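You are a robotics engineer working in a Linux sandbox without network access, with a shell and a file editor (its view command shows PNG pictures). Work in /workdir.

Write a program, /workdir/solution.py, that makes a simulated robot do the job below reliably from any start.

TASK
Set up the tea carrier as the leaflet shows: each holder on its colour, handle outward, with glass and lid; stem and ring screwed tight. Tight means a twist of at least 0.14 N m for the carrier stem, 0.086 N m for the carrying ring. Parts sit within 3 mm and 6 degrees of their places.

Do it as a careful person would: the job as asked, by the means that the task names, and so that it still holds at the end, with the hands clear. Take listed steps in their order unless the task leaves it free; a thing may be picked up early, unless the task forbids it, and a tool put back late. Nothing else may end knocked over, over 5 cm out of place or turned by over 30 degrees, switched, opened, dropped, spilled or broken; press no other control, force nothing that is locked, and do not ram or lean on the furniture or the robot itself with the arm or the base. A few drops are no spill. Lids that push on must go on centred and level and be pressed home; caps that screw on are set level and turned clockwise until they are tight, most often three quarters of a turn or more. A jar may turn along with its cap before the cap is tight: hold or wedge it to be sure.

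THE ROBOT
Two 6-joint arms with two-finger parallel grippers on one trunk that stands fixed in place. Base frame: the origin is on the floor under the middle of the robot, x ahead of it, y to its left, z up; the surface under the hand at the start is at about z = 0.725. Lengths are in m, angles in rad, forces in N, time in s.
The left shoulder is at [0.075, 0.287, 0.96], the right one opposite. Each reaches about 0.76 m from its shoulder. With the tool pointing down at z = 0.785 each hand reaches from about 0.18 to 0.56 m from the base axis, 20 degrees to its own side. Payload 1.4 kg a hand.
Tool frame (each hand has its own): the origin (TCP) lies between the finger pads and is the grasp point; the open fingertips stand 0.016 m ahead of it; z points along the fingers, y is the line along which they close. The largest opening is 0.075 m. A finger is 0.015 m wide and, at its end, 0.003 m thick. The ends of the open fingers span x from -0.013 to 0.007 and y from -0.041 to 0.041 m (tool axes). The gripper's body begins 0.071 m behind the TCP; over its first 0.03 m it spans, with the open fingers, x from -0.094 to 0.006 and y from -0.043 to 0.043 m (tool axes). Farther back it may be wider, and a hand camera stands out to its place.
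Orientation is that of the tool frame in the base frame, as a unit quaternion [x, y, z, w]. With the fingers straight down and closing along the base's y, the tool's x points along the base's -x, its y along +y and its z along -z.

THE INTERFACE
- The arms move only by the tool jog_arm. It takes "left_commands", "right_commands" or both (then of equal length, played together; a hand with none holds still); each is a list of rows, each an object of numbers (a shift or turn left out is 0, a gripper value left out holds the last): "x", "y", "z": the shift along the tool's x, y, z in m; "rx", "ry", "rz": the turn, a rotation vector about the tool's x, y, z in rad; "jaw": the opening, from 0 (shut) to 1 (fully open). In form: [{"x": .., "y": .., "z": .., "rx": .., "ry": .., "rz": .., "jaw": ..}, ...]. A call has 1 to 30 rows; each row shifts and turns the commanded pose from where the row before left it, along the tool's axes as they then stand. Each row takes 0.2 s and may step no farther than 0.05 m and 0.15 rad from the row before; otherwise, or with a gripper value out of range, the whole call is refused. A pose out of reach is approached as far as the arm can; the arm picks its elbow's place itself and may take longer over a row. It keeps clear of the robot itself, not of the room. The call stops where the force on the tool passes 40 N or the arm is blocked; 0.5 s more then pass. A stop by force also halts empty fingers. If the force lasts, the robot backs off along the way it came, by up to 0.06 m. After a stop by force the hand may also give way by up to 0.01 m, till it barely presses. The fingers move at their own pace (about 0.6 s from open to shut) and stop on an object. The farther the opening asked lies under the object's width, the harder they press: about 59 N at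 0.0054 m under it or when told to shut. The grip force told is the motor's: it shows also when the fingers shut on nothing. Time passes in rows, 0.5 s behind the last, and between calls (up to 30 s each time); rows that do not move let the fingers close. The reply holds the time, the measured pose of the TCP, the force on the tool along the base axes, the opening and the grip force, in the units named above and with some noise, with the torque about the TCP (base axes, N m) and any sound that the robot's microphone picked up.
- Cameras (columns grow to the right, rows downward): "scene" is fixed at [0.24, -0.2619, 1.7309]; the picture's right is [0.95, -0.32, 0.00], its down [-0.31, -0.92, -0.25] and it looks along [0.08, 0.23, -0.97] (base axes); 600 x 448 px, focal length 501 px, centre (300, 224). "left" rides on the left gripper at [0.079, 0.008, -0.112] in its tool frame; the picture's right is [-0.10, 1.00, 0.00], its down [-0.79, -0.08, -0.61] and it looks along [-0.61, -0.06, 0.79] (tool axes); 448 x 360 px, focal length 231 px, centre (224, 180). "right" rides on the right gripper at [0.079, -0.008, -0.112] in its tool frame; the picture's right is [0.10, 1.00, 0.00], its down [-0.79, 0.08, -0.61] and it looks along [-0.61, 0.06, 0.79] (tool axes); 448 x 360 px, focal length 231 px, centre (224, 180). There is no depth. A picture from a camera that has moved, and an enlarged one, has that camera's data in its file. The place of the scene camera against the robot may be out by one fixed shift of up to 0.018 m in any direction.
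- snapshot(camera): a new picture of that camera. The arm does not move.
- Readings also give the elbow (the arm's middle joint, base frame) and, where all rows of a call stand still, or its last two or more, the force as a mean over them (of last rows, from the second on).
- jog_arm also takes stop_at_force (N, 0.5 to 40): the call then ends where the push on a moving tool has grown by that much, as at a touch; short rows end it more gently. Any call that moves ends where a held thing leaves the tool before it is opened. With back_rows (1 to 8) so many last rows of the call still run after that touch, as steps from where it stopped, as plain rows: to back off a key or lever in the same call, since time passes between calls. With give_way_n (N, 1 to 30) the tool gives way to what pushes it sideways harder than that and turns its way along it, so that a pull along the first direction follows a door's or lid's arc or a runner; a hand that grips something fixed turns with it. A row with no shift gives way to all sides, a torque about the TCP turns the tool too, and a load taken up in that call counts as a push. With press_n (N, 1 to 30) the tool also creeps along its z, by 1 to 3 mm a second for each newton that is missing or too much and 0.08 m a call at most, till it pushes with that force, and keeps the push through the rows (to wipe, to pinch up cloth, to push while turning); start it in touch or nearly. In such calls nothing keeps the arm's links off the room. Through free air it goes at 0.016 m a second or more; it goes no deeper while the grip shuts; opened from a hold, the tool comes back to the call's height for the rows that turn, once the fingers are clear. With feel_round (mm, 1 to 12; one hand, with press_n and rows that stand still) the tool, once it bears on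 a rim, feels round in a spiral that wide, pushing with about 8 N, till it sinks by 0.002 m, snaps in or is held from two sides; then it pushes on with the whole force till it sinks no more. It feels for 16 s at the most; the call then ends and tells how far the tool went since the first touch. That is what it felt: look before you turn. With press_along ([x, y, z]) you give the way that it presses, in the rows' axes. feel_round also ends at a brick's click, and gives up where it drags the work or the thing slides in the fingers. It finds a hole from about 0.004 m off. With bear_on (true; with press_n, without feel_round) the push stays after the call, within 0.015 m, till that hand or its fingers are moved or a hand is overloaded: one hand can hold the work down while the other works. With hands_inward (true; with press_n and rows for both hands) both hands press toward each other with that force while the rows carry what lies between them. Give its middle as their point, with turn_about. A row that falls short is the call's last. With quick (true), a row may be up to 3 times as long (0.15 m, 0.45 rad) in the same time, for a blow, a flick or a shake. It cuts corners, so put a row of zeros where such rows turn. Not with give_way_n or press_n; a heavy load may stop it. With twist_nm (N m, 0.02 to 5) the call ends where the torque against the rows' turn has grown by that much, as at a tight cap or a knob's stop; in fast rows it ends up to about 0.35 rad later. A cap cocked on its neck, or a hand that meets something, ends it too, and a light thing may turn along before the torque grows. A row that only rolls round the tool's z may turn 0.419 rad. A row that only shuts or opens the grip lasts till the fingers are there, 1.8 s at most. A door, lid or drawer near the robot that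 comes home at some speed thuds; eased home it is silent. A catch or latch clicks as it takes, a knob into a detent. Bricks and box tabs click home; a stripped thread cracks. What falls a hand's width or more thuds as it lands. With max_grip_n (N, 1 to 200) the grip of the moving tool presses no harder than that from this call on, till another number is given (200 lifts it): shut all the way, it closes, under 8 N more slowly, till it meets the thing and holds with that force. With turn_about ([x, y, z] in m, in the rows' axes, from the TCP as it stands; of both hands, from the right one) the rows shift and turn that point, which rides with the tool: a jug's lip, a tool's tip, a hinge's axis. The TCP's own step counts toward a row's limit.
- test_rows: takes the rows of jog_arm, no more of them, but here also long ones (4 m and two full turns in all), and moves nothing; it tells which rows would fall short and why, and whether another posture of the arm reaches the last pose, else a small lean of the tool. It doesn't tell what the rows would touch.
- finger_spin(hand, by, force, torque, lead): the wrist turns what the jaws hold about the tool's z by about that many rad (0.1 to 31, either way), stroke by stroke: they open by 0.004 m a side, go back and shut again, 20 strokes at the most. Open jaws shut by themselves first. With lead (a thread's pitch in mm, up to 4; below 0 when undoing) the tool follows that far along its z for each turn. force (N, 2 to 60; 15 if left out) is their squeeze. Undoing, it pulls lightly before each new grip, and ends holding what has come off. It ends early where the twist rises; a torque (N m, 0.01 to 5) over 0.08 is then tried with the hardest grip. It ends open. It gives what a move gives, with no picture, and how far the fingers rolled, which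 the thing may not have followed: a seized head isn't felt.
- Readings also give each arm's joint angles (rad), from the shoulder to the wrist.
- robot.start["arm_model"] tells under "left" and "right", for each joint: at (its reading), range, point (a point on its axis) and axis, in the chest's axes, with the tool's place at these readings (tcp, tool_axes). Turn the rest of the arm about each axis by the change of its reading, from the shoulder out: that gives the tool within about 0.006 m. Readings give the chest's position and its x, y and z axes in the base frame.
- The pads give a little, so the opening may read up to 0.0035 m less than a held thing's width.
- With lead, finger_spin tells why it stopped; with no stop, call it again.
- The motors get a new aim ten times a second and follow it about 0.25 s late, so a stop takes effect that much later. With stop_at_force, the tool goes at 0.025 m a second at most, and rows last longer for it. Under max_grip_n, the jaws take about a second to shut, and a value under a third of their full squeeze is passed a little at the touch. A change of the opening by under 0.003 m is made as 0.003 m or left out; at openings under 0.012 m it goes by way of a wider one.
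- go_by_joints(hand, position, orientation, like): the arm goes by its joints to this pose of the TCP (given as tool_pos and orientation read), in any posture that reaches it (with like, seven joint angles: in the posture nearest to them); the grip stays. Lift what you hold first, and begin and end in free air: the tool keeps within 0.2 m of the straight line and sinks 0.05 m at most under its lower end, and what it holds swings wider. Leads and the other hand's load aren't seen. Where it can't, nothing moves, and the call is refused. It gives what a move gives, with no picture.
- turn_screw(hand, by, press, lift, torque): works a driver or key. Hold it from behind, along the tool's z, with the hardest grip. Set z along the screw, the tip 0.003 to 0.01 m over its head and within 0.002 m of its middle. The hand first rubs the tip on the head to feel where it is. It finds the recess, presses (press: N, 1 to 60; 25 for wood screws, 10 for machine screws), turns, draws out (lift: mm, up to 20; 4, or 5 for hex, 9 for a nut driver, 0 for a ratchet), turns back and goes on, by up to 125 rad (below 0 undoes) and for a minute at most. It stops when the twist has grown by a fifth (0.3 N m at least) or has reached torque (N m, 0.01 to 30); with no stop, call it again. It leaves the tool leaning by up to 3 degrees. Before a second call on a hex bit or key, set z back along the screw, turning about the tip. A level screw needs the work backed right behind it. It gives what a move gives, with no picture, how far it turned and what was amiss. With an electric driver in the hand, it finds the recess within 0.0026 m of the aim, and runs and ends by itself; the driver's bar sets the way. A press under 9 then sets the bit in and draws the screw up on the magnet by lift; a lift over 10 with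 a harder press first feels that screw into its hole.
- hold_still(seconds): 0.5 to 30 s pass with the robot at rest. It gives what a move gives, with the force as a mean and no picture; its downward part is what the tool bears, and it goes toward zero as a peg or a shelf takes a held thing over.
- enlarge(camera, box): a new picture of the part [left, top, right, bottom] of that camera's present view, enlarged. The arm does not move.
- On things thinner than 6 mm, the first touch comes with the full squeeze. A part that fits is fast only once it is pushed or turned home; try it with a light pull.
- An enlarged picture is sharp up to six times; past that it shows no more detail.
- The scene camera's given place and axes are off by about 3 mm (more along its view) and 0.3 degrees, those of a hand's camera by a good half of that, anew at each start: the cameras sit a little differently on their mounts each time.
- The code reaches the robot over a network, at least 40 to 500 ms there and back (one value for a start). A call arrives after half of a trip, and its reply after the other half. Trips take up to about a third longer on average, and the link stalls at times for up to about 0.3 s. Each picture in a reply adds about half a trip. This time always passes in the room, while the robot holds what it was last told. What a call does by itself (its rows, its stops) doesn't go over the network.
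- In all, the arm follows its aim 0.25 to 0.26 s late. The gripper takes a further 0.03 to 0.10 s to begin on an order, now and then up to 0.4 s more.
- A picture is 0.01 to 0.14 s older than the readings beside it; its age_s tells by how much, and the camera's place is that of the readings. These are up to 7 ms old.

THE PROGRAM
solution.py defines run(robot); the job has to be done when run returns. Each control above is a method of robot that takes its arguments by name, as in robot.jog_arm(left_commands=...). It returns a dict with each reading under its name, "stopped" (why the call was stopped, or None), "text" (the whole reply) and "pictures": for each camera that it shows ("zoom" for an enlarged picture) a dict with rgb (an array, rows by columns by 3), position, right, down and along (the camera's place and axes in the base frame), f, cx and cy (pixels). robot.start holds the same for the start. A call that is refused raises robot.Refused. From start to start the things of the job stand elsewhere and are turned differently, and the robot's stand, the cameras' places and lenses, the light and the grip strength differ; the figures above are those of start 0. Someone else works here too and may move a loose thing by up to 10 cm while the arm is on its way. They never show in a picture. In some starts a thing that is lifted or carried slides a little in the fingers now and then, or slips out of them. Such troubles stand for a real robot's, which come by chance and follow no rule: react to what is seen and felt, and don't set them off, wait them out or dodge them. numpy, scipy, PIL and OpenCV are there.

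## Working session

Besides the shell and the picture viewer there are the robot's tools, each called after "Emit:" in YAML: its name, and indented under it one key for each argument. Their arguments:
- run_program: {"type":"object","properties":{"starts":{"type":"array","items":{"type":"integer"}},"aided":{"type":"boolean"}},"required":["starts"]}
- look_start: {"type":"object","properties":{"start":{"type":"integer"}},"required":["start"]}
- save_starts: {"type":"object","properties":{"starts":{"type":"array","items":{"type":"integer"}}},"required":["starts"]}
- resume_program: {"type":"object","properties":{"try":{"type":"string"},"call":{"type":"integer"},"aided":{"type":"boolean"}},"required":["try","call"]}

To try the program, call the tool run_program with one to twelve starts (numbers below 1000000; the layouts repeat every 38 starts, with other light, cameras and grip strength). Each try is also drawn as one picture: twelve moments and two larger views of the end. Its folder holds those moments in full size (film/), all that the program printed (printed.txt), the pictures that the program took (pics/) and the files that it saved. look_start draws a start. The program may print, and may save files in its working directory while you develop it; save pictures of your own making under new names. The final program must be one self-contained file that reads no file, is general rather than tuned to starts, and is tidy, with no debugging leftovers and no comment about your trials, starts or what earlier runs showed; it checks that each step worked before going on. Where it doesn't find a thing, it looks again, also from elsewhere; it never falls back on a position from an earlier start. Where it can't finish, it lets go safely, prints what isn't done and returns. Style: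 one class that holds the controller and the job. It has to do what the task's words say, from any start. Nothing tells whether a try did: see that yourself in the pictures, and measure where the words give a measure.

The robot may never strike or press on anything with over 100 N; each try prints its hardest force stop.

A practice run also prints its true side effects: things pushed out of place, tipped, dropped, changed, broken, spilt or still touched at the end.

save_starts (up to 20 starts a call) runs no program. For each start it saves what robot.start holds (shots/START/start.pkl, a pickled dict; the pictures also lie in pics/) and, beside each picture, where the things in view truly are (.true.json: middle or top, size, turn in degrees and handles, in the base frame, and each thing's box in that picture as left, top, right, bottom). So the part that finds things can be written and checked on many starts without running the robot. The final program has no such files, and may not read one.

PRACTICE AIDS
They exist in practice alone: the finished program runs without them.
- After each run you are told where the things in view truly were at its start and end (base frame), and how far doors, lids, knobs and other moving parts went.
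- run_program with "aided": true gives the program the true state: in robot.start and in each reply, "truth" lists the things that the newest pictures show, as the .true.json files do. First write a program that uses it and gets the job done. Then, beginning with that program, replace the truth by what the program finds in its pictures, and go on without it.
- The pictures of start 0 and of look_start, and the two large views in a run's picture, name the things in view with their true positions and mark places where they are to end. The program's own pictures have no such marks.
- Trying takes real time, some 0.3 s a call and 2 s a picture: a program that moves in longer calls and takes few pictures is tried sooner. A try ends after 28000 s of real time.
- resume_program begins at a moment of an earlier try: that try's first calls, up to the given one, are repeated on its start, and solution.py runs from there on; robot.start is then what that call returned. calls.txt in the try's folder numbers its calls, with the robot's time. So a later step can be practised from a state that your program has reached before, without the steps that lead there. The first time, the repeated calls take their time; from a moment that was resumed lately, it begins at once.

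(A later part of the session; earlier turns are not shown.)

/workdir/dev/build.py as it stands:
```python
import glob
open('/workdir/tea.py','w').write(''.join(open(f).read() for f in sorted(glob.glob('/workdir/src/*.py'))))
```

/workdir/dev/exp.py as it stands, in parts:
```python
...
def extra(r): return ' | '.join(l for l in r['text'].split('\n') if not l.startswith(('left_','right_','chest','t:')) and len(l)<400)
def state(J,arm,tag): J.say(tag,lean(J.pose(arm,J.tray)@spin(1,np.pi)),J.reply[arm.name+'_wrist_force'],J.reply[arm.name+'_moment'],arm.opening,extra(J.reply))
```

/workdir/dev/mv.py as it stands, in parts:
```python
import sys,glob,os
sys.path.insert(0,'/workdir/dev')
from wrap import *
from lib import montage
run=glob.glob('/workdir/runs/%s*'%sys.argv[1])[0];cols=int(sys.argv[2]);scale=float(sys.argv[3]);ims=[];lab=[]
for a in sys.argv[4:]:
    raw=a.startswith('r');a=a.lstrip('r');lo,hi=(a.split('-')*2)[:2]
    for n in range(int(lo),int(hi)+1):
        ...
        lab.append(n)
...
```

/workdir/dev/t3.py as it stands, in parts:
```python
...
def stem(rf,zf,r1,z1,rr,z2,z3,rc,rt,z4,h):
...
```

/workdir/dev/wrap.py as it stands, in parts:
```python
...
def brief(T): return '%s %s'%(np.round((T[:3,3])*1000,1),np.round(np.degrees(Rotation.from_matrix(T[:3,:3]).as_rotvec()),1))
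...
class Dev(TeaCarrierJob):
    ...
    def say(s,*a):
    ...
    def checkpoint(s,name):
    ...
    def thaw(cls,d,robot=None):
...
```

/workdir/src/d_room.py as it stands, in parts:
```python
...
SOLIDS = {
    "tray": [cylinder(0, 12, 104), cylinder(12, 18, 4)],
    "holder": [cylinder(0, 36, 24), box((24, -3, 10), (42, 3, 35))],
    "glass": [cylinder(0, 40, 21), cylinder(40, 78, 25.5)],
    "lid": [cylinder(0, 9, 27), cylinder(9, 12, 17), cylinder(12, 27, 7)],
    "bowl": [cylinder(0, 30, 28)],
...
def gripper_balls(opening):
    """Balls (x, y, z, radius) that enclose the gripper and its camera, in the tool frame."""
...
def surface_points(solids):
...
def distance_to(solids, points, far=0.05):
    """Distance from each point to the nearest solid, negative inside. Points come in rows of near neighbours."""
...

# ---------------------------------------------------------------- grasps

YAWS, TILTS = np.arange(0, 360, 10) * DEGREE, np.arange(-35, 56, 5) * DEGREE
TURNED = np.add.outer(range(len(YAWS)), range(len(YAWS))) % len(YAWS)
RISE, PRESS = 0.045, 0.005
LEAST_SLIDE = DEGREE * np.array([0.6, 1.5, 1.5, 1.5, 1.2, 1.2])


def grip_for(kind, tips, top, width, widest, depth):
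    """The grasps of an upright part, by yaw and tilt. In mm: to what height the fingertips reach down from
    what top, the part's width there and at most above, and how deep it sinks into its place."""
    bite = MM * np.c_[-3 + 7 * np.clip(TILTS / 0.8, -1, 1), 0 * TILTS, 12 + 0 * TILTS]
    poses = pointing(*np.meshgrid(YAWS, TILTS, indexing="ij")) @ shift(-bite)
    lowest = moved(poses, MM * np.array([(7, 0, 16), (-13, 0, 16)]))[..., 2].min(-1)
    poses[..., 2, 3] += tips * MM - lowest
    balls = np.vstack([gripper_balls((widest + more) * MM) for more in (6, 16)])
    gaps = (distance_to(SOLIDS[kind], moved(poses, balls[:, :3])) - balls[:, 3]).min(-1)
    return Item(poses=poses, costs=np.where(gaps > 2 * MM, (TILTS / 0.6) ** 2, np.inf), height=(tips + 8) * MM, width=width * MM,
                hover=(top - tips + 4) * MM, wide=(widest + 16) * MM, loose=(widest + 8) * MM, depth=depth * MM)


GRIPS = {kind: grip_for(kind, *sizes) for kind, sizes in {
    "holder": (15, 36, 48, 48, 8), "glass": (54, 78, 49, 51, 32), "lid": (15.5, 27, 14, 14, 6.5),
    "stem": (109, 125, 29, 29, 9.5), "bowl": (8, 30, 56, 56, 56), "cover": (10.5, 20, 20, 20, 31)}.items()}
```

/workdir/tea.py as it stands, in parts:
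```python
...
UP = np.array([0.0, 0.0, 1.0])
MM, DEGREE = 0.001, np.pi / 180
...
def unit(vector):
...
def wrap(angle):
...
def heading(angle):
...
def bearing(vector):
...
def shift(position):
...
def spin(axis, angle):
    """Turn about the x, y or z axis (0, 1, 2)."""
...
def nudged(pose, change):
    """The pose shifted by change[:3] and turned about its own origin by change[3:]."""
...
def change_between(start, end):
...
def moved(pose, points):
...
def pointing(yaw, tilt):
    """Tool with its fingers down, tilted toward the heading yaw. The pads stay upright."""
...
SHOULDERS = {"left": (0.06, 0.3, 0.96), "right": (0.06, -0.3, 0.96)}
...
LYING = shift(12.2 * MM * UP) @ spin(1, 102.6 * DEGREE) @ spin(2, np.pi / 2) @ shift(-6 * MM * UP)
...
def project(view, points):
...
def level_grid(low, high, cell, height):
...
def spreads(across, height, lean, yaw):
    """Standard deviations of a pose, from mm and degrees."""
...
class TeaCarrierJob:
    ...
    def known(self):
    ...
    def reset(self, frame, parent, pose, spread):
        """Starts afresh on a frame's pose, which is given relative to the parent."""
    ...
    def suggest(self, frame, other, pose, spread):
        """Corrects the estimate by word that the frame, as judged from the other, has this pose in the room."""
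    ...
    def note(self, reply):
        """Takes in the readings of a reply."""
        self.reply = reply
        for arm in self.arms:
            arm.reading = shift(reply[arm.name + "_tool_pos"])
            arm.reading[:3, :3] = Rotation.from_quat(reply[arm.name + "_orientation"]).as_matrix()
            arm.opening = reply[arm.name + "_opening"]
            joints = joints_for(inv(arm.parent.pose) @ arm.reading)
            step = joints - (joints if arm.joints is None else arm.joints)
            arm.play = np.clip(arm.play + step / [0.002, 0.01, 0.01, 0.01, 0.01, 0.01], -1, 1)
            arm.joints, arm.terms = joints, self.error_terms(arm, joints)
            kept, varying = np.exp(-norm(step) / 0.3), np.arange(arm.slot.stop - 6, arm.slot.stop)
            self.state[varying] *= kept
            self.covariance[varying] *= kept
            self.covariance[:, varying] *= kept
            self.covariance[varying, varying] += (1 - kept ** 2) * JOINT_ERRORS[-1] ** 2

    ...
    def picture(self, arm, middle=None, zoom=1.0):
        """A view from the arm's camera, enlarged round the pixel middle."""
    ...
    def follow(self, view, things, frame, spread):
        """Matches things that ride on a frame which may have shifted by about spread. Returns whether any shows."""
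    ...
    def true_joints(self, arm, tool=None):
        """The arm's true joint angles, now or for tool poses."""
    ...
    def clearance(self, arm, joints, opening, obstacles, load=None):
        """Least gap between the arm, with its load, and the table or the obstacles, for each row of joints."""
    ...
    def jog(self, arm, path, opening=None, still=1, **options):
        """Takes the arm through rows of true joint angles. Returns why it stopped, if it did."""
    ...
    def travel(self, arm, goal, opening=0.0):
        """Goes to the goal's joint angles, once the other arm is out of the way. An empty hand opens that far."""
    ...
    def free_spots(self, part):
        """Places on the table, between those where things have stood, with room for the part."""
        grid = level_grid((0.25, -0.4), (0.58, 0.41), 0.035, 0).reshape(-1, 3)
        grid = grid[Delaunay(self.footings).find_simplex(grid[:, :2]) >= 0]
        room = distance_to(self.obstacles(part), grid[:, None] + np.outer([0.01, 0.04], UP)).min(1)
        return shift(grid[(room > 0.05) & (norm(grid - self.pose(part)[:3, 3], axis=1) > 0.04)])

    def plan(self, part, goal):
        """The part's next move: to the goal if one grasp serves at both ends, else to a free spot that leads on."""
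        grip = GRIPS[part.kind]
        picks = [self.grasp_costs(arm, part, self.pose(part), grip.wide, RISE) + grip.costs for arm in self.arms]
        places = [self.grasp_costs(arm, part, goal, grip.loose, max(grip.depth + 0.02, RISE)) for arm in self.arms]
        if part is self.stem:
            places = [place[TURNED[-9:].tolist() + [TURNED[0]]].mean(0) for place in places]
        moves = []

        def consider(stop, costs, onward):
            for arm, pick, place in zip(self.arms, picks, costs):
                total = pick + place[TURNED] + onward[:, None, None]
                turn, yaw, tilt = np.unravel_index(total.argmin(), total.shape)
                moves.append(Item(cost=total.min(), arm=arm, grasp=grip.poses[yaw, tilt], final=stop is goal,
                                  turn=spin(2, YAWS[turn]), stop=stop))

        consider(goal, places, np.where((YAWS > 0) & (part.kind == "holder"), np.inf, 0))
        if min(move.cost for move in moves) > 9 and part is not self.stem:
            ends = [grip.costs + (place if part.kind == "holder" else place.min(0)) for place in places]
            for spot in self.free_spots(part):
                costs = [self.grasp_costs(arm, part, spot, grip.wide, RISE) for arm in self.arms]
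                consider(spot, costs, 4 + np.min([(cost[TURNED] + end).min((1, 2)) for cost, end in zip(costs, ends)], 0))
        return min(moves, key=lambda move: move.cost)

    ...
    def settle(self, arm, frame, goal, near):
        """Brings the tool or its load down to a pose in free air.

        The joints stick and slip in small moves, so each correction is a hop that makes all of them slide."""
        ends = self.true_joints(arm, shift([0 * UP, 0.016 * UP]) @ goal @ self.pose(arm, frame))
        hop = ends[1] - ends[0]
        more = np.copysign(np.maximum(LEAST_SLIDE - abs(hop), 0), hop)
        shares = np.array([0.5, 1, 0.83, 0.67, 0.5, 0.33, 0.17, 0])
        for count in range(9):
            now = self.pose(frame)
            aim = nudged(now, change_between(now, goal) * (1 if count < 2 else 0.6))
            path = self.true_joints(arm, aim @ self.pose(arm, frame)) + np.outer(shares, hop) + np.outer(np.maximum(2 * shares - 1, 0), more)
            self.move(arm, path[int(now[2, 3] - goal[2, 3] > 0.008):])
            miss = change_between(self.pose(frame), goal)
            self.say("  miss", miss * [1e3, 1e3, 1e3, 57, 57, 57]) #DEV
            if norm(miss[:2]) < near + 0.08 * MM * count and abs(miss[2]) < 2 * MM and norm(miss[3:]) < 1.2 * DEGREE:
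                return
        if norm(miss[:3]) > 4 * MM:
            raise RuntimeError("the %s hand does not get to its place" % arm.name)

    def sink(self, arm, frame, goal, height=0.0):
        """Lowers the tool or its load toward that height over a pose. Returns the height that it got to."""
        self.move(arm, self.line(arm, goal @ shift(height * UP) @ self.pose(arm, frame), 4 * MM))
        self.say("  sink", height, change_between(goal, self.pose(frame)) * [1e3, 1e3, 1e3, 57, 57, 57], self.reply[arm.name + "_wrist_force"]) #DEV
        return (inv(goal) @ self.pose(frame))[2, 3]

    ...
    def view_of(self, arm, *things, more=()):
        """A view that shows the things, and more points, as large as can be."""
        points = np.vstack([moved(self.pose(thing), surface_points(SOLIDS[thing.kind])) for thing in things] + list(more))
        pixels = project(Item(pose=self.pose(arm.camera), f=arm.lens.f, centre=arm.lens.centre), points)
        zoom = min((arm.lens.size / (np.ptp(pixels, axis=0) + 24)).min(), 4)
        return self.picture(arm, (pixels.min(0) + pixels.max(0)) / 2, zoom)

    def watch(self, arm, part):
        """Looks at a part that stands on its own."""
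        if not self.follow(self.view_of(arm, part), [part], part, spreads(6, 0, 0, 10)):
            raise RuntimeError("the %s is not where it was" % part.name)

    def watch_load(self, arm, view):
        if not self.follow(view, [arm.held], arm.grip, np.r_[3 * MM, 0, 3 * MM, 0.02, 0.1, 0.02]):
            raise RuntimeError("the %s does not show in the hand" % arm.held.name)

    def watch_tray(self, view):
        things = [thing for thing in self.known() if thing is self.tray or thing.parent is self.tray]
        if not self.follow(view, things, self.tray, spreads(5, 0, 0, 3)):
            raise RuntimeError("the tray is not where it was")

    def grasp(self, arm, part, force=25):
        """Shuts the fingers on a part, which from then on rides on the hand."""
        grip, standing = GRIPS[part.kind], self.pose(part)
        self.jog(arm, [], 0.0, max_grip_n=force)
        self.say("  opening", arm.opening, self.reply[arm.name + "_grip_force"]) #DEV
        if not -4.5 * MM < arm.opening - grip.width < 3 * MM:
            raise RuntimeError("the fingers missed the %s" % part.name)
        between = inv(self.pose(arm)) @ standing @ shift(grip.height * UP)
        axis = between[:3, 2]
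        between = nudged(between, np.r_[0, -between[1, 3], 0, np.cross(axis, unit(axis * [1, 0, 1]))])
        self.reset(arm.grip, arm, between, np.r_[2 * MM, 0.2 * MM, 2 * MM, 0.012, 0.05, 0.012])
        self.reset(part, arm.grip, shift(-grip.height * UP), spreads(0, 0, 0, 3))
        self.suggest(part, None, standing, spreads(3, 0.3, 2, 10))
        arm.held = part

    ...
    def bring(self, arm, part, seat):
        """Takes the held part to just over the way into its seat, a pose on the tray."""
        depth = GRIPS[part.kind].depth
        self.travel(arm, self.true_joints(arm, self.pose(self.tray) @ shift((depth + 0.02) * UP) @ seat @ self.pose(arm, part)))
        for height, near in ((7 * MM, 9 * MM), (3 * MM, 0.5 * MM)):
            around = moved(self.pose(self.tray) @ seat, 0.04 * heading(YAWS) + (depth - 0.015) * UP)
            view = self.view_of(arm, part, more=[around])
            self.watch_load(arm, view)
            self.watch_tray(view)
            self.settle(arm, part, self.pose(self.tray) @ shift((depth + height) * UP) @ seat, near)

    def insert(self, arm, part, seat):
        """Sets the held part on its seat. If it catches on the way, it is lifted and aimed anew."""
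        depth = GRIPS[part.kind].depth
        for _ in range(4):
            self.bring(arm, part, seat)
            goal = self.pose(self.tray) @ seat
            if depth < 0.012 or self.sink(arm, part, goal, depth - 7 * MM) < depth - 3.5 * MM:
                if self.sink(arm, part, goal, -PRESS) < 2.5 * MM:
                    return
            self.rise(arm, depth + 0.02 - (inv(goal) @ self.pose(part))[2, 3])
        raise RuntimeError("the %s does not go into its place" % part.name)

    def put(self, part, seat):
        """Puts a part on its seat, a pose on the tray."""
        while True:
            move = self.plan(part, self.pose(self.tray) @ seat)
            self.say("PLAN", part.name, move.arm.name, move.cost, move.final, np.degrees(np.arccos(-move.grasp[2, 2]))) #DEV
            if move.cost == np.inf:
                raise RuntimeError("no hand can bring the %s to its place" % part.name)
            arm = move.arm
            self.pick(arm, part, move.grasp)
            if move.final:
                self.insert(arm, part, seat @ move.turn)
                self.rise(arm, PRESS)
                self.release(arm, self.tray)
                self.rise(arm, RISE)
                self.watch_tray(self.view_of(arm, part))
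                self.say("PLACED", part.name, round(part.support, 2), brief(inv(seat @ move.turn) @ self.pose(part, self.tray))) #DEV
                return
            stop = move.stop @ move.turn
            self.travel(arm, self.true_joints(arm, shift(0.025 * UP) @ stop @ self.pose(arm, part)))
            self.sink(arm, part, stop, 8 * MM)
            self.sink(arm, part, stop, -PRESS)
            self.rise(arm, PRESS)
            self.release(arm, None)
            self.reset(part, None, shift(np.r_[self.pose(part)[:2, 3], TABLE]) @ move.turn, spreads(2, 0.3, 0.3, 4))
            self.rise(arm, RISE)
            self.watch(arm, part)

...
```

View /workdir/dev/m.png

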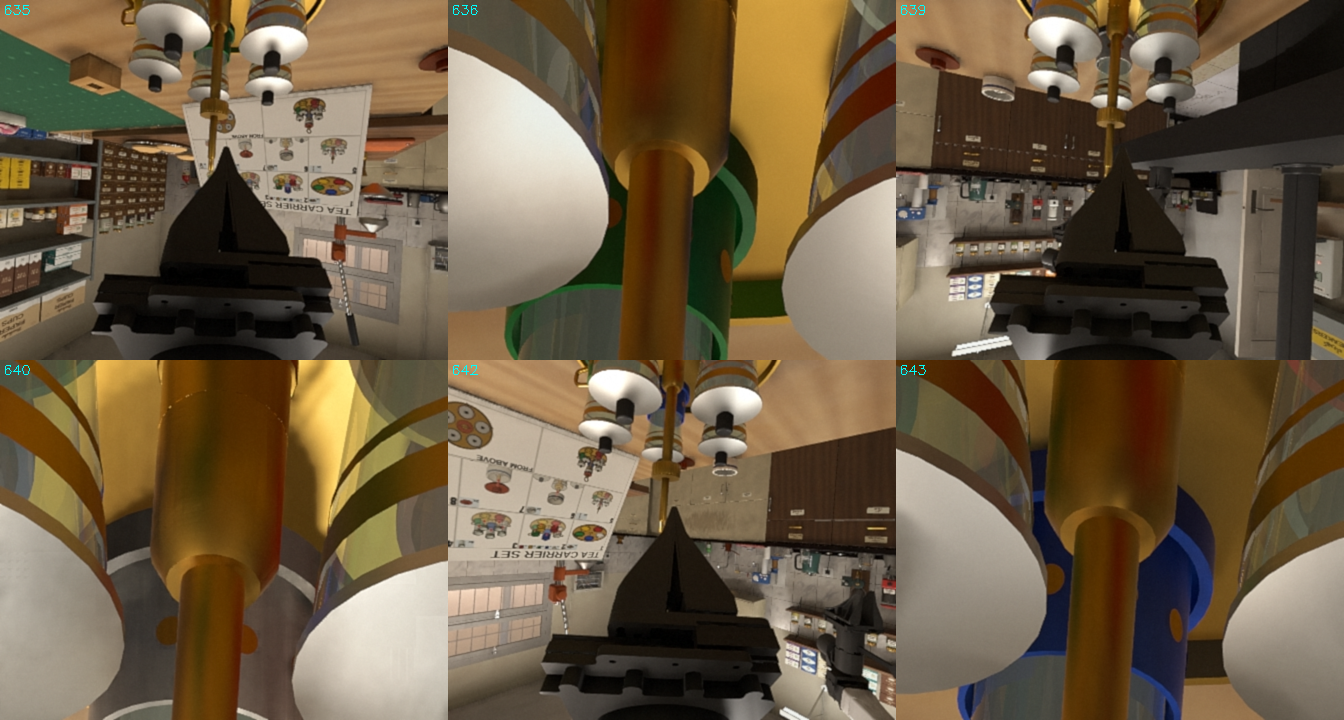

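```bash
cd /workdir/dev && cat > t7.py <<'E'
from sv import *
# finger inner face vs loop wire when closed on the nut
a=np.linspace(0,2*np.pi,200);wirep=moved(LYING,MM*np.c_[16*np.cos(a),0*a,33+16*np.sin(a)])
def gap(tool,op):
    # distance of wire centre line to finger polygon (x,z) for |y|>op/2
    p=moved(inv(tool),wirep)/MM;poly=np.float32([(7,16),(-13,16),(-40,-25),(-60,-45),(-94,-60),(7,-60)])
    d=np.array([max(-cv2.pointPolygonTest(poly,(float(q[0]),float(q[2])),True),0) for q in p])
    return (np.hypot(d,np.maximum(op/2-abs(p[:,1]),0))-2.9).min()
for t in (-35,-30,-25,-20,-15,-10,0):
    o=[]
    for tips,dx in ((3,0),(5,0),(7,0),(3,-4),(5,-4),(7,-4),(5,-7),(7,-7)):
        T=np.radians(t);bite=MM*np.array([-3+7*np.clip(T/.8,-1,1),0,12]);P=pointing(0.,T)@shift(-bite)
        P[2,3]+=tips*MM-moved(P,MM*np.array([(7,0,16),(-13,0,16)]))[:,2].min();P[0,3]+=dx*MM
        line=moved(inv(P)@LYING,MM*np.array([(0,0,0),(0,0,12)]))/MM
        o.append('%4.1f(%3.0f,%2.0f %3.0f,%2.0f)'%(gap(P,21),*line[0,::2],*line[1,::2]))
    print(t,' '.join(o))
E
python t7.py; python mv.py 017 3 1 r440-446; ls ../runs/007_start9
```

```text
-35 -2.9( -1,12 -12, 7) -1.9( -2,13 -13, 9) -0.2( -3,15 -14,10) -2.2( -4, 9 -15, 5) -0.5( -5,11 -16, 6)  1.2( -7,13 -18, 8)  0.5( -8, 9 -19, 5)  2.2( -9,11 -20, 6)
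-30 -2.9( -0,11 -12, 8) -1.3( -1,13 -13, 9)  0.3( -2,15 -14,11) -1.3( -4, 9 -15, 6)  0.3( -5,11 -16, 7)  2.0( -6,13 -17, 9)  1.6( -7, 9 -19, 6)  3.2( -8,11 -20, 8)
-25 -2.4(  0,11 -11, 8) -1.0( -1,12 -12,10)  0.6( -1,14 -13,12) -0.6( -3, 9 -15, 6)  0.9( -4,11 -16, 8)  2.5( -5,13 -17,10)  2.4( -7, 9 -19, 7)  3.9( -8,11 -19, 9)
-20 -2.2(  1,10 -11, 8) -0.8(  0,12 -12,10)  0.6( -0,14 -12,12) -0.1( -3, 9 -15, 7)  1.3( -3,10 -15, 9)  2.8( -4,12 -16,11)  2.9( -6, 9 -18, 8)  4.4( -7,11 -19,10)
-15 -2.1(  2, 9 -10, 9) -0.8(  1,11 -11,10)  0.5(  1,13 -11,12)  0.2( -2, 8 -14, 7)  1.5( -3,10 -15, 9)  2.8( -3,12 -15,11)  3.3( -6, 9 -18, 9)  4.7( -6,11 -18,11)
-10 -2.1(  2, 8 -10, 9) -1.0(  2,10 -10,11)  0.2(  1,12 -11,12)  0.3( -2, 7 -14, 8)  1.5( -2, 9 -14,10)  2.8( -3,11 -14,12)  3.5( -5, 9 -17, 9)  4.7( -5,11 -17,11)
0 -2.5(  3, 5  -9, 8) -1.6(  3, 7  -9,10) -0.7(  3, 9  -9,12)  0.3( -1, 5 -13, 8)  1.2( -1, 7 -13,10)  2.2( -1, 9 -13,12)  3.4( -4, 7 -16,10)  4.4( -4, 9 -16,12)
calls.txt
film
film.png
log.pkl
pics
printed.txt
solution.py
```

```bash
cd /workdir && python - <<'E'
p='src/d_room.py';s=open(p).read()
s=s[:s.index('\n\n\n\n# ---------------------------------------------------------------- grasps')]+'''

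# ---------------------------------------------------------------- grasps

YAWS, TILTS = np.arange(0, 360, 10) * DEGREE, np.arange(-35, 66, 5) * DEGREE
TURNED = np.add.outer(range(len(YAWS)), range(len(YAWS))) % len(YAWS)
RISE, PRESS = 0.045, 0.004
LEAST_SLIDE = DEGREE * np.array([0.6, 1.5, 1.5, 1.5, 1.2, 1.2])


def grip_for(kind, tips, top, width, widest, depth, rest=np.eye(4), yaws=range(len(YAWS))):
    """The grasps of a part that has the pose rest on the table, by yaw and tilt.

    In mm: to what height the fingertips reach down from what top, the part's width there and at most above,
    and how deep it sinks into its place."""
    bite = MM * np.c_[-3 + 7 * np.clip(TILTS / 0.8, -1, 1), 0 * TILTS, 12 + 0 * TILTS]
    poses = pointing(*np.meshgrid(YAWS, TILTS, indexing="ij")) @ shift(-bite)
    lowest = moved(poses, MM * np.array([(7, 0, 16), (-13, 0, 16)]))[..., 2].min(-1)
    poses[..., 2, 3] += tips * MM - lowest
    poses = inv(rest) @ poses
    balls = np.vstack([gripper_balls((widest + more) * MM) for more in (6, 16)])
    gaps = (distance_to(SOLIDS[kind], moved(poses, balls[:, :3])) - balls[:, 3]).min(-1)
    usable = (gaps > 2 * MM) & np.isin(range(len(YAWS)), yaws)[:, None]
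    return Item(poses=poses, costs=np.where(usable, (TILTS / 0.6) ** 2, np.inf), rest=rest, width=width * MM,
                height=moved(inv(rest), (tips + 8) * MM * UP)[2], hover=(top - tips + 4) * MM,
                wide=(widest + 16) * MM, loose=(widest + 8) * MM, depth=depth * MM)


GRIPS = {
    "holder": grip_for("holder", 15, 36, 48, 48, 8),
    "glass": grip_for("glass", 54, 78, 49, 51, 32),
    "lid": grip_for("lid", 15.5, 27, 14, 14, 6.5),
    "stem": grip_for("stem", 109, 125, 29, 29, 9.5),
    "bowl": grip_for("bowl", 8, 30, 56, 56, 56),
    "cover": grip_for("cover", 10.5, 20, 20, 20, 31),
    "ring": grip_for("ring", 6, 24, 22.4, 22.4, 11, shift((0.005, 0, 0)) @ LYING, (0, 1, 17, 18, 19, 35)),
}
# Of the parts that screw on: the grasps for turning, the squeeze (N), and the twist that counts as tight (N m).
THREADS = {
    "stem": Item(grip=GRIPS["stem"], squeeze=45, twist=0.22),
    "ring": Item(grip=grip_for("ring", 25, 52, 38, 38, 0, yaws=(0, 9, 18, 27)), squeeze=30, twist=0.16),
}
'''
open(p,'w').write(s)
E
python dev/build.py; cd dev; python -c "
from wrap import *
g=GRIPS['ring'];print(np.degrees(TILTS));print(np.isfinite(g.costs[[0,1,17,18,19,35]]).astype(int),g.height)
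print(np.isfinite(THREADS['ring'].grip.costs[[0,9]]).astype(int))
for k,g in GRIPS.items(): print(k,np.isfinite(g.costs).sum(0))
"
```

```text
[-35. -30. -25. -20. -15. -10.  -5.   0.   5.  10.  15.  20.  25.  30.  35.  40.  45.  50.  55.  60.  65.]
[[1 1 1 1 1 1 1 1 1 1 1 1 1 1 1 1 1 1 1 1 1]
 [0 0 0 0 0 0 0 0 0 0 0 0 0 0 0 0 0 0 0 1 1]
 [0 0 0 0 0 0 0 0 0 0 0 0 0 0 1 0 0 0 0 0 0]
 [1 1 1 1 1 1 1 1 1 1 1 1 1 1 1 1 1 1 1 1 1]
 [0 0 0 0 0 0 0 0 0 0 0 0 0 0 1 0 0 0 0 0 0]
 [0 0 0 0 0 0 0 0 0 0 0 0 0 0 0 0 0 0 0 1 1]] 0.0007277583557924864
[[1 1 1 1 1 1 1 1 1 1 1 1 1 1 1 1 1 1 1 1 1]
 [1 1 1 1 1 1 1 1 1 1 1 1 1 1 1 1 1 1 1 1 1]]
holder [18 18 18 18 18 20 20 20 20 20 20 20 22 22 22 20 20 20 18 18 18]
glass [36 36 36 36 36 36 36 36 36 36 36 36 36 36 36 36 36 36 36 36 36]
lid [36 36 36 36 36 36 36 36 36 36 36 36 36 36 36 36 36 36 36 36 36]
stem [36 36 36 36 36 36 36 36 36 36 36 36 36 36 36 36 36 36 36 36 36]
bowl [36 36 36 36 36 36 36 36 36 36 36 36 36 36 36 36 36 36 36 36 36]
cover [36 36 36 36 36 36 36 36 36 36 36 36 36 36 36 36 36 36 36 36 36]
ring [2 2 2 2 2 2 2 2 2 2 2 2 2 2 4 2 2 2 2 4 4]
```

```bash
cd /workdir && python - <<'E'
p='src/d_room.py';s=open(p).read()
s=s.replace("rest=np.eye(4), yaws=range(len(YAWS))):","rest=np.eye(4), yaws=range(len(YAWS)), back=0):")
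s=s.replace('''    In mm: to what height the fingertips reach down from what top, the part's width there and at most above,
    and how deep it sinks into its place."""''','''    In mm: to what height the fingertips reach down from what top, the part's width there and at most above,
    how deep it sinks into its place, and how far back from the middle the fingers take it."""''')
s=s.replace("poses = pointing(*np.meshgrid(YAWS, TILTS, indexing=\"ij\")) @ shift(-bite)","poses = spin(2, YAWS)[:, None] @ shift((-back * MM, 0, 0)) @ pointing(0, TILTS) @ shift(-bite)")
s=s.replace("shift((0.005, 0, 0)) @ LYING, (0, 1, 17, 18, 19, 35))","LYING, (0, 18), 5)")
open(p,'w').write(s)
E
python dev/build.py; cd dev; python -c "
from wrap import *
g=GRIPS['ring'];print(np.isfinite(g.costs[[0,18]]).astype(int),g.height)
"
```

```text
[[1 1 1 1 1 1 1 1 1 1 1 1 1 1 1 1 1 1 1 1 1]
 [1 0 0 0 0 0 0 0 0 0 0 0 1 1 1 1 1 0 0 0 0]] 0.005607342165486224
```

```bash
cd /workdir && cat > src/h_handling.py <<'E'
    # ------------------------------------------------------------ planning grasps

    def grasp_costs(self, arm, part, tools, opening, top):
        """How awkward each tool pose is, from there up by top; inf where the arm can't reach or has no room."""
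        joints = self.true_joints(arm, shift(np.outer([0, top / 2, top], UP))[:, None, None] @ tools)
        slack = self.slack(arm, joints).min(0)
        gap = np.zeros(slack.shape)
        if (slack > 0).any():
            gaps = self.clearance(arm, joints[:, slack > 0].reshape(-1, 6), opening, self.obstacles(part))
            gap[slack > 0] = gaps.reshape(3, -1).min(0)
        cost = (np.maximum(0.015 - gap, 0) / 0.005) ** 2 + (np.maximum(0.2 - slack, 0) / 0.1) ** 2
        return np.where(gap > 3 * MM, cost + joints[0, ..., 4] ** 2 + 0.2 * joints[0, ..., 5] ** 2, np.inf)

    def seat_costs(self, arm, part, goal):
        """How awkward each grasp is at the goal: by the part's turn there, by yaw and by tilt."""
        grip = GRIPS[part.kind]
        tools = goal @ spin(2, YAWS)[:, None] @ grip.poses[0]
        costs = self.grasp_costs(arm, part, tools, grip.loose, max(grip.depth + 0.02, RISE))
        if part.kind in THREADS:
            costs = costs[CLOCKWISE[:10]].mean(0)
        costs = costs[TURNED]
        if part.kind == "holder":
            costs[1:] = np.inf
        if part.kind == "ring":
            costs[:, 1:] = np.inf
        return costs

    def free_spots(self, part):
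        """Places on the table, between those where things have stood, with room for the part."""
        grid = level_grid((0.25, -0.4), (0.58, 0.41), 0.035, 0).reshape(-1, 3)
        grid = grid[Delaunay(self.footings).find_simplex(grid[:, :2]) >= 0]
        room = distance_to(self.obstacles(part), grid[:, None] + np.outer([0.01, 0.04], UP)).min(1)
        return shift(grid[(room > 0.05) & (norm(grid - self.pose(part)[:3, 3], axis=1) > 0.04)])

    def plan(self, part, goal):
        """The part's next move: to the goal if one grasp serves at both ends, else to a free spot that leads on."""
        grip, moves = GRIPS[part.kind], []
        picks = [self.grasp_costs(arm, part, self.pose(part) @ grip.poses, grip.wide, RISE) + grip.costs for arm in self.arms]
        seats = [self.seat_costs(arm, part, goal) for arm in self.arms]

        def consider(spot, places):
            for arm, pick, place in zip(self.arms, picks, places):
                total = pick + place
                turn, yaw, tilt = np.unravel_index(total.argmin(), total.shape)
                moves.append(Item(cost=total.min(), arm=arm, grasp=grip.poses[yaw, tilt], turn=spin(2, YAWS[turn]), spot=spot))

        consider(None, seats)
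        if min(move.cost for move in moves) > 9 and part is not self.stem:
            for spot in self.free_spots(part):
                places = [self.grasp_costs(arm, part, spot @ grip.rest @ grip.poses, grip.wide, RISE)[TURNED] for arm in self.arms]
                onward = np.min([(place + grip.costs + seat.min(0)).min((1, 2)) for place, seat in zip(places, seats)], 0)
                consider(spot, [place + 4 + onward[:, None, None] for place in places])
        return min(moves, key=lambda move: move.cost)

    # ------------------------------------------------------------ picking and placing

    def settle(self, arm, frame, goal, near):
        """Brings the tool or its load down to a pose in free air.

        The joints stick and slip in small moves, so each correction is a hop that makes all of them slide."""
        ends = self.true_joints(arm, shift([0 * UP, 0.016 * UP]) @ goal @ self.pose(arm, frame))
        hop = ends[1] - ends[0]
        more = np.copysign(np.maximum(LEAST_SLIDE - abs(hop), 0), hop)
        shares = np.array([0.5, 1, 0.83, 0.67, 0.5, 0.33, 0.17, 0])
        for count in range(9):
            now = self.pose(frame)
            aim = nudged(now, change_between(now, goal) * (1 if count < 2 else 0.6))
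            path = self.true_joints(arm, aim @ self.pose(arm, frame)) + np.outer(shares, hop) + np.outer(np.maximum(2 * shares - 1, 0), more)
            self.move(arm, path[int(now[2, 3] - goal[2, 3] > 0.008):])
            miss = change_between(self.pose(frame), goal)
            self.say("  miss", miss * [1e3, 1e3, 1e3, 57, 57, 57]) #DEV
            if norm(miss[:2]) < near + 0.08 * MM * count and abs(miss[2]) < 2 * MM and norm(miss[3:]) < 1.2 * DEGREE:
                return
        if norm(miss[:3]) > 4 * MM:
            raise RuntimeError("the %s hand does not get to its place" % arm.name)

    def sink(self, arm, frame, goal, height=0.0):
        """Lowers the tool or its load toward that height over a pose. Returns the height that it got to."""
        self.move(arm, self.line(arm, shift(height * UP) @ goal @ self.pose(arm, frame), 4 * MM))
        self.say("  sink", height, change_between(goal, self.pose(frame)) * [1e3, 1e3, 1e3, 57, 57, 57], self.reply[arm.name + "_wrist_force"]) #DEV
        return (self.pose(frame) - goal)[2, 3]

    def rise(self, arm, height):
        self.move(arm, self.line(arm, shift(height * UP) @ self.pose(arm), 8 * MM))

    def view_of(self, arm, *things, more=()):
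        """A view that shows the things, and more points, as large as can be."""
        points = np.vstack([moved(self.pose(thing), surface_points(SOLIDS[thing.kind])) for thing in things] + list(more))
        pixels = project(Item(pose=self.pose(arm.camera), f=arm.lens.f, centre=arm.lens.centre), points)
        zoom = min((arm.lens.size / (np.ptp(pixels, axis=0) + 24)).min(), 4)
        return self.picture(arm, (pixels.min(0) + pixels.max(0)) / 2, zoom)

    def watch(self, arm, part):
        """Looks at a part that stands on its own."""
        if not self.follow(self.view_of(arm, part), [part], part, spreads(6, 0, 0, 10)):
            raise RuntimeError("the %s is not where it was" % part.name)

    def watch_load(self, arm, view):
        if not self.follow(view, [arm.held], arm.grip, np.r_[3 * MM, 0, 3 * MM, 0.02, 0.1, 0.02]):
            raise RuntimeError("the %s does not show in the hand" % arm.held.name)

    def watch_tray(self, view):
        things = [thing for thing in self.known() if thing is self.tray or thing.parent is self.tray]
        if not self.follow(view, things, self.tray, spreads(5, 0, 0, 3)):
            raise RuntimeError("the tray is not where it was")

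    def grasp(self, arm, part, force=25):
        """Shuts the fingers on a part, which from then on rides on the hand."""
        grip, standing = GRIPS[part.kind], self.pose(part)
        self.jog(arm, [], 0.0, max_grip_n=force)
        self.say("  opening", arm.opening, self.reply[arm.name + "_grip_force"]) #DEV
        if not -4.5 * MM < arm.opening - grip.width < 3 * MM:
            raise RuntimeError("the fingers missed the %s" % part.name)
        between = inv(self.pose(arm)) @ standing @ shift(grip.height * UP)
        axis = between[:3, 2]
        between = nudged(between, np.r_[0, -between[1, 3], 0, np.cross(axis, unit(axis * [1, 0, 1]))])
        self.reset(arm.grip, arm, between, np.r_[2 * MM, 0.2 * MM, 2 * MM, 0.012, 0.05, 0.012])
        self.reset(part, arm.grip, shift(-grip.height * UP), spreads(0, 0, 0, 3))
        self.suggest(part, None, standing, spreads(3, 0.3, 2, 10))
        arm.held = part

    def release(self, arm, parent, opening):
        """Eases off and opens the fingers. The part from then on rides on the parent."""
        part = arm.held
        self.reset(part, parent, self.pose(part, parent), spreads(1, 1, 1.5, 2))
        self.rise(arm, 0.7 * PRESS)
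        arm.held = None
        self.jog(arm, [], opening)

    def pick(self, arm, part, grasp):
        grip = GRIPS[part.kind]
        self.travel(arm, self.true_joints(arm, shift(RISE * UP) @ self.pose(part) @ grasp), grip.wide)
        self.watch(arm, part)
        self.settle(arm, arm, shift(grip.hover * UP) @ self.pose(part) @ grasp, 1.2 * MM)
        self.watch(arm, part)
        self.move(arm, self.line(arm, self.pose(part) @ grasp, 4 * MM))
        self.say("  at", change_between(self.pose(part) @ grasp, self.pose(arm)) * [1e3, 1e3, 1e3, 57, 57, 57]) #DEV
        self.grasp(arm, part)
        self.rise(arm, RISE)
        self.watch_load(arm, self.view_of(arm, part))

    def bring(self, arm, part, seat):
        """Takes the held part to just over the way into its seat, a pose on the tray."""
        depth = GRIPS[part.kind].depth
        self.travel(arm, self.true_joints(arm, self.pose(self.tray) @ shift((depth + 0.02) * UP) @ seat @ self.pose(arm, part)))
        for height, near in ((7 * MM, 9 * MM), (3 * MM, 0.5 * MM)):
            around = moved(self.pose(self.tray) @ seat, 0.04 * heading(YAWS) + (depth - 0.015) * UP)
            view = self.view_of(arm, part, more=[around])
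            self.watch_load(arm, view)
            self.watch_tray(view)
            self.settle(arm, part, self.pose(self.tray) @ shift((depth + height) * UP) @ seat, near)

    def insert(self, arm, part, seat):
        """Sets the held part on its seat. If it catches on the way, it is lifted and aimed anew."""
        depth = GRIPS[part.kind].depth
        for _ in range(4):
            self.bring(arm, part, seat)
            goal = self.pose(self.tray) @ seat
            if depth < 0.012 or self.sink(arm, part, goal, depth - 7 * MM) < depth - 3.5 * MM:
                if self.sink(arm, part, goal, -PRESS) < 2.5 * MM:
                    return
            self.rise(arm, depth + 0.02 - (self.pose(part) - goal)[2, 3])
        raise RuntimeError("the %s does not go into its place" % part.name)

    def set_down(self, arm, part, spot):
        """Sets the held part on a free spot of the table."""
        goal = spot @ GRIPS[part.kind].rest
        self.travel(arm, self.true_joints(arm, shift(0.025 * UP) @ goal @ self.pose(arm, part)))
        self.sink(arm, part, goal, 8 * MM)
        self.sink(arm, part, goal, -PRESS)
        self.release(arm, None, GRIPS[part.kind].loose)
        self.reset(part, None, shift((self.pose(part) - goal)[:3, 3] * [1, 1, 0]) @ goal, spreads(2, 0.3, 0.3, 4))
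        self.rise(arm, RISE)
        self.watch(arm, part)

    def put(self, part, seat):
        """Puts a part on its seat, a pose on the tray."""
        while True:
            move = self.plan(part, self.pose(self.tray) @ seat)
            self.say("PLAN", part.name, move.arm.name, move.cost, move.spot is None, np.degrees(np.arccos(-(GRIPS[part.kind].rest @ move.grasp)[2, 2]))) #DEV
            if move.cost == np.inf:
                raise RuntimeError("no hand can bring the %s to its place" % part.name)
            arm = move.arm
            self.pick(arm, part, move.grasp)
            if move.spot is None:
                break
            self.set_down(arm, part, move.spot @ move.turn)
        self.insert(arm, part, seat @ move.turn)
        if part.kind in THREADS:
            self.screw(arm, part)
        else:
            self.release(arm, self.tray, GRIPS[part.kind].loose)
        self.rise(arm, RISE)
        self.watch_tray(self.view_of(arm, part))
        self.say("PLACED", part.name, round(part.support, 2), brief(inv(seat @ move.turn) @ self.pose(part, self.tray))) #DEV

    # ------------------------------------------------------------ screwing

    def stroke(self, arm, part):
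        """Turns the gripped part clockwise in steps, as far as the arm can. Returns whether it got tight."""
        thread, tray, obstacles = THREADS[part.kind], self.pose(self.tray), self.obstacles(part)
        for _ in range(9):
            path = self.true_joints(arm, tray @ spin(2, np.linspace(0, -20, 4)[1:] * DEGREE) @ self.pose(arm, self.tray))
            if self.slack(arm, path).min() < 0 or self.clearance(arm, path, arm.opening, obstacles).min() < 3 * MM:
                break
            before = self.pose(arm, self.tray) #DEV
            self.move(arm, path)
            self.say("  twist", self.reply[arm.name + "_moment"], self.reply[arm.name + "_wrist_force"], round(arm.opening * 1e3, 1), round(np.degrees(change_between(before, self.pose(arm, self.tray))[5]), 1), self.pose(arm, self.tray)[:3, 3] * 1e3) #DEV
            if self.twist(arm, 1) > 0.7 * thread.twist and self.twist(arm, 4) > thread.twist:
                return True
        return False

    def twist(self, arm, count):
        """The mean of several readings of the torque that resists a clockwise turn."""
        readings = [self.reply[arm.name + "_moment"][2]]
        while len(readings) < count:
            self.jog(arm, [])
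            readings.append(self.reply[arm.name + "_moment"][2])
        if count > 1: self.say("  readings", readings) #DEV
        return np.mean(readings)

    def reach_back(self, arm, part):
        """Swings the open hand round the part to the grasp that allows the longest stroke."""
        grip, pose = THREADS[part.kind].grip, self.pose(part)
        costs = self.grasp_costs(arm, part, pose @ grip.poses, grip.wide, RISE)
        total = np.minimum(np.maximum.accumulate(costs[CLOCKWISE]), 9).mean(0) + costs + grip.costs
        if total.min() == np.inf:
            raise RuntimeError("the %s hand has no room to turn the %s" % (arm.name, part.name))
        ends = np.array([self.pose(arm, part), grip.poses.reshape(-1, 4, 4)[total.argmin()]])
        outward = bearing(moved(inv(pose), np.array(SHOULDERS[arm.name]))) + np.pi
        yaws = outward + wrap(bearing(ends[:, :3, 1]) - np.pi / 2 - outward)
        start, end = spin(2, -yaws) @ ends
        change = np.r_[change_between(start, end), yaws[1] - yaws[0]]
        shares = np.linspace(0, 1, int(norm(change[3:]) / 0.13) + 3)[1:]
        tools = [pose @ spin(2, yaws[0] + share * change[6]) @ nudged(start, share * change[:6]) for share in shares]
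        self.move(arm, self.true_joints(arm, np.array(tools)))
        self.say("  back", np.degrees(yaws - outward), np.degrees(np.arccos(-end[2, 2])), change_between(tools[-1], self.pose(arm)) * [1e3, 1e3, 1e3, 57, 57, 57]) #DEV

    def screw(self, arm, part):
        """Screws the held part, which sits on its thread, tight. Ends with the hand open."""
        thread = THREADS[part.kind]
        for count in range(40):
            start = self.pose(arm, self.tray)
            tight = self.stroke(arm, part)
            if arm.held:
                self.release(arm, self.tray, thread.grip.wide)
            else:
                self.jog(arm, [], thread.grip.wide)
                part.pose = spin(2, change_between(start, self.pose(arm, self.tray))[5]) @ part.pose
            pose = self.pose(part, self.tray)
            self.reset(part, self.tray, shift(pose[2, 3] * UP) @ spin(2, bearing(pose[:3, 0])), spreads(0.3, 1, 1, 8))
            self.watch_tray(self.view_of(arm, part))
            self.say("STROKE", count, part.name, round(part.support, 2), brief(self.pose(part, self.tray)), brief(self.pose(self.tray))) #DEV
            if tight:
                return
            self.reach_back(arm, part)
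            self.jog(arm, [], 0.0, max_grip_n=thread.squeeze)
            self.rise(arm, -2 * MM)
        raise RuntimeError("the %s does not get tight" % part.name)

E
python - <<'E'
p='/workdir/src/d_room.py';s=open(p).read()
s=s.replace("RISE, PRESS =","CLOCKWISE = TURNED[-np.arange(19)]\nRISE, PRESS =")
s=s.replace('grip_for("stem", 109, 125, 29, 29, 9.5)','grip_for("stem", 109, 125, 29, 29, 5.5)')
open(p,'w').write(s)
E
python dev/build.py
cat > solution.py <<'E'
import sys
sys.path.insert(0,'/workdir/dev')
from exp import *
def run(robot):
    J=Dev.thaw('/workdir/runs/016_start0/cp_lids.pkl',robot);t0=time.time()
    try:
        J.stem.pose=J.stem.pose@shift(-8.1*MM*UP)
        J.put(J.stem,shift(12.2*MM*UP));J.checkpoint('stem')
        J.put(J.bowl,shift(133.2*MM*UP));J.checkpoint('bowl')
        J.put(J.cover,shift(158.4*MM*UP));J.checkpoint('cover')
    except Exception: J.say(traceback.format_exc());print(traceback.format_exc()[-300:])
    print(time.time()-t0,J.robot.n)
E
```

```text
(no output)
```

Emit:
resume_program:
  try: "016_start0"
  call: 436

```text
start 0: the program ran to its end; ended at 1188 s after 198 calls; force stops 0; side effects: none; picture: runs/021_start0/film.png
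truly, at the start (base frame, m): tea carrier middle [0.353, -0.038, 0.734], turned -88.0 degrees; red glass holder middle [0.353, 0.121, 0.743], turned 10.0 degrees; small tea glass middle [0.27, -0.189, 0.764], turned 178.0 degrees; tea lid middle [0.532, 0.116, 0.738], turned -100.0 degrees; yellow glass holder middle [0.262, 0.233, 0.743], turned -62.0 degrees; small tea glass middle [0.37, -0.218, 0.764], turned -23.0 degrees; tea lid middle [0.55, 0.029, 0.738], turned -92.0 degrees; green glass holder middle [0.26, 0.137, 0.743], turned 39.0 degrees; small tea glass middle [0.555, -0.125, 0.764], turned -89.0 degrees; tea lid middle [0.559, -0.054, 0.738], turned -92.0 degrees; blue glass holder middle [0.447, 0.129, 0.743], turned 57.0 degrees; small tea glass middle [0.273, -0.349, 0.764], turned 144.0 degrees; tea lid middle [0.554, -0.231, 0.738], turned 62.0 degrees; white glass holder middle [0.354, 0.214, 0.743], turned 60.0 degrees; small tea glass middle [0.35, -0.295, 0.764], turned -90.0 degrees; tea lid middle [0.254, -0.263, 0.738], turned 2.0 degrees
truly, at the end (base frame, m): tea carrier middle [0.353, -0.038, 0.734], turned -88.0 degrees; red glass holder middle [0.279, -0.041, 0.747], turned 178.0 degrees; small tea glass middle [0.329, 0.024, 0.772], turned -141.0 degrees; tea lid middle [0.405, 0.003, 0.819], turned -140.0 degrees; yellow glass holder middle [0.334, -0.11, 0.747], turned -106.0 degrees; small tea glass middle [0.336, -0.101, 0.772], turned -38.0 degrees; tea lid middle [0.408, -0.076, 0.819], turned -105.0 degrees; green glass holder middle [0.415, -0.08, 0.747], turned -38.0 degrees; tea lid middle [0.336, -0.101, 0.819], turned -98.0 degrees; blue glass holder middle [0.412, 0.008, 0.747], turned 38.0 degrees; tea lid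 middle [0.286, -0.042, 0.819], turned 115.0 degrees; white glass holder middle [0.327, 0.032, 0.747], turned 110.0 degrees; small tea glass middle [0.409, -0.075, 0.772], turned -104.0 degrees; tea lid middle [0.33, 0.023, 0.819], turned 2.0 degrees; carrier sugar bowl middle [0.353, -0.039, 0.873], turned 143.0 degrees; copper bowl cover middle [0.353, -0.039, 0.893], turned -113.0 degrees
599.5257859230042 634
```

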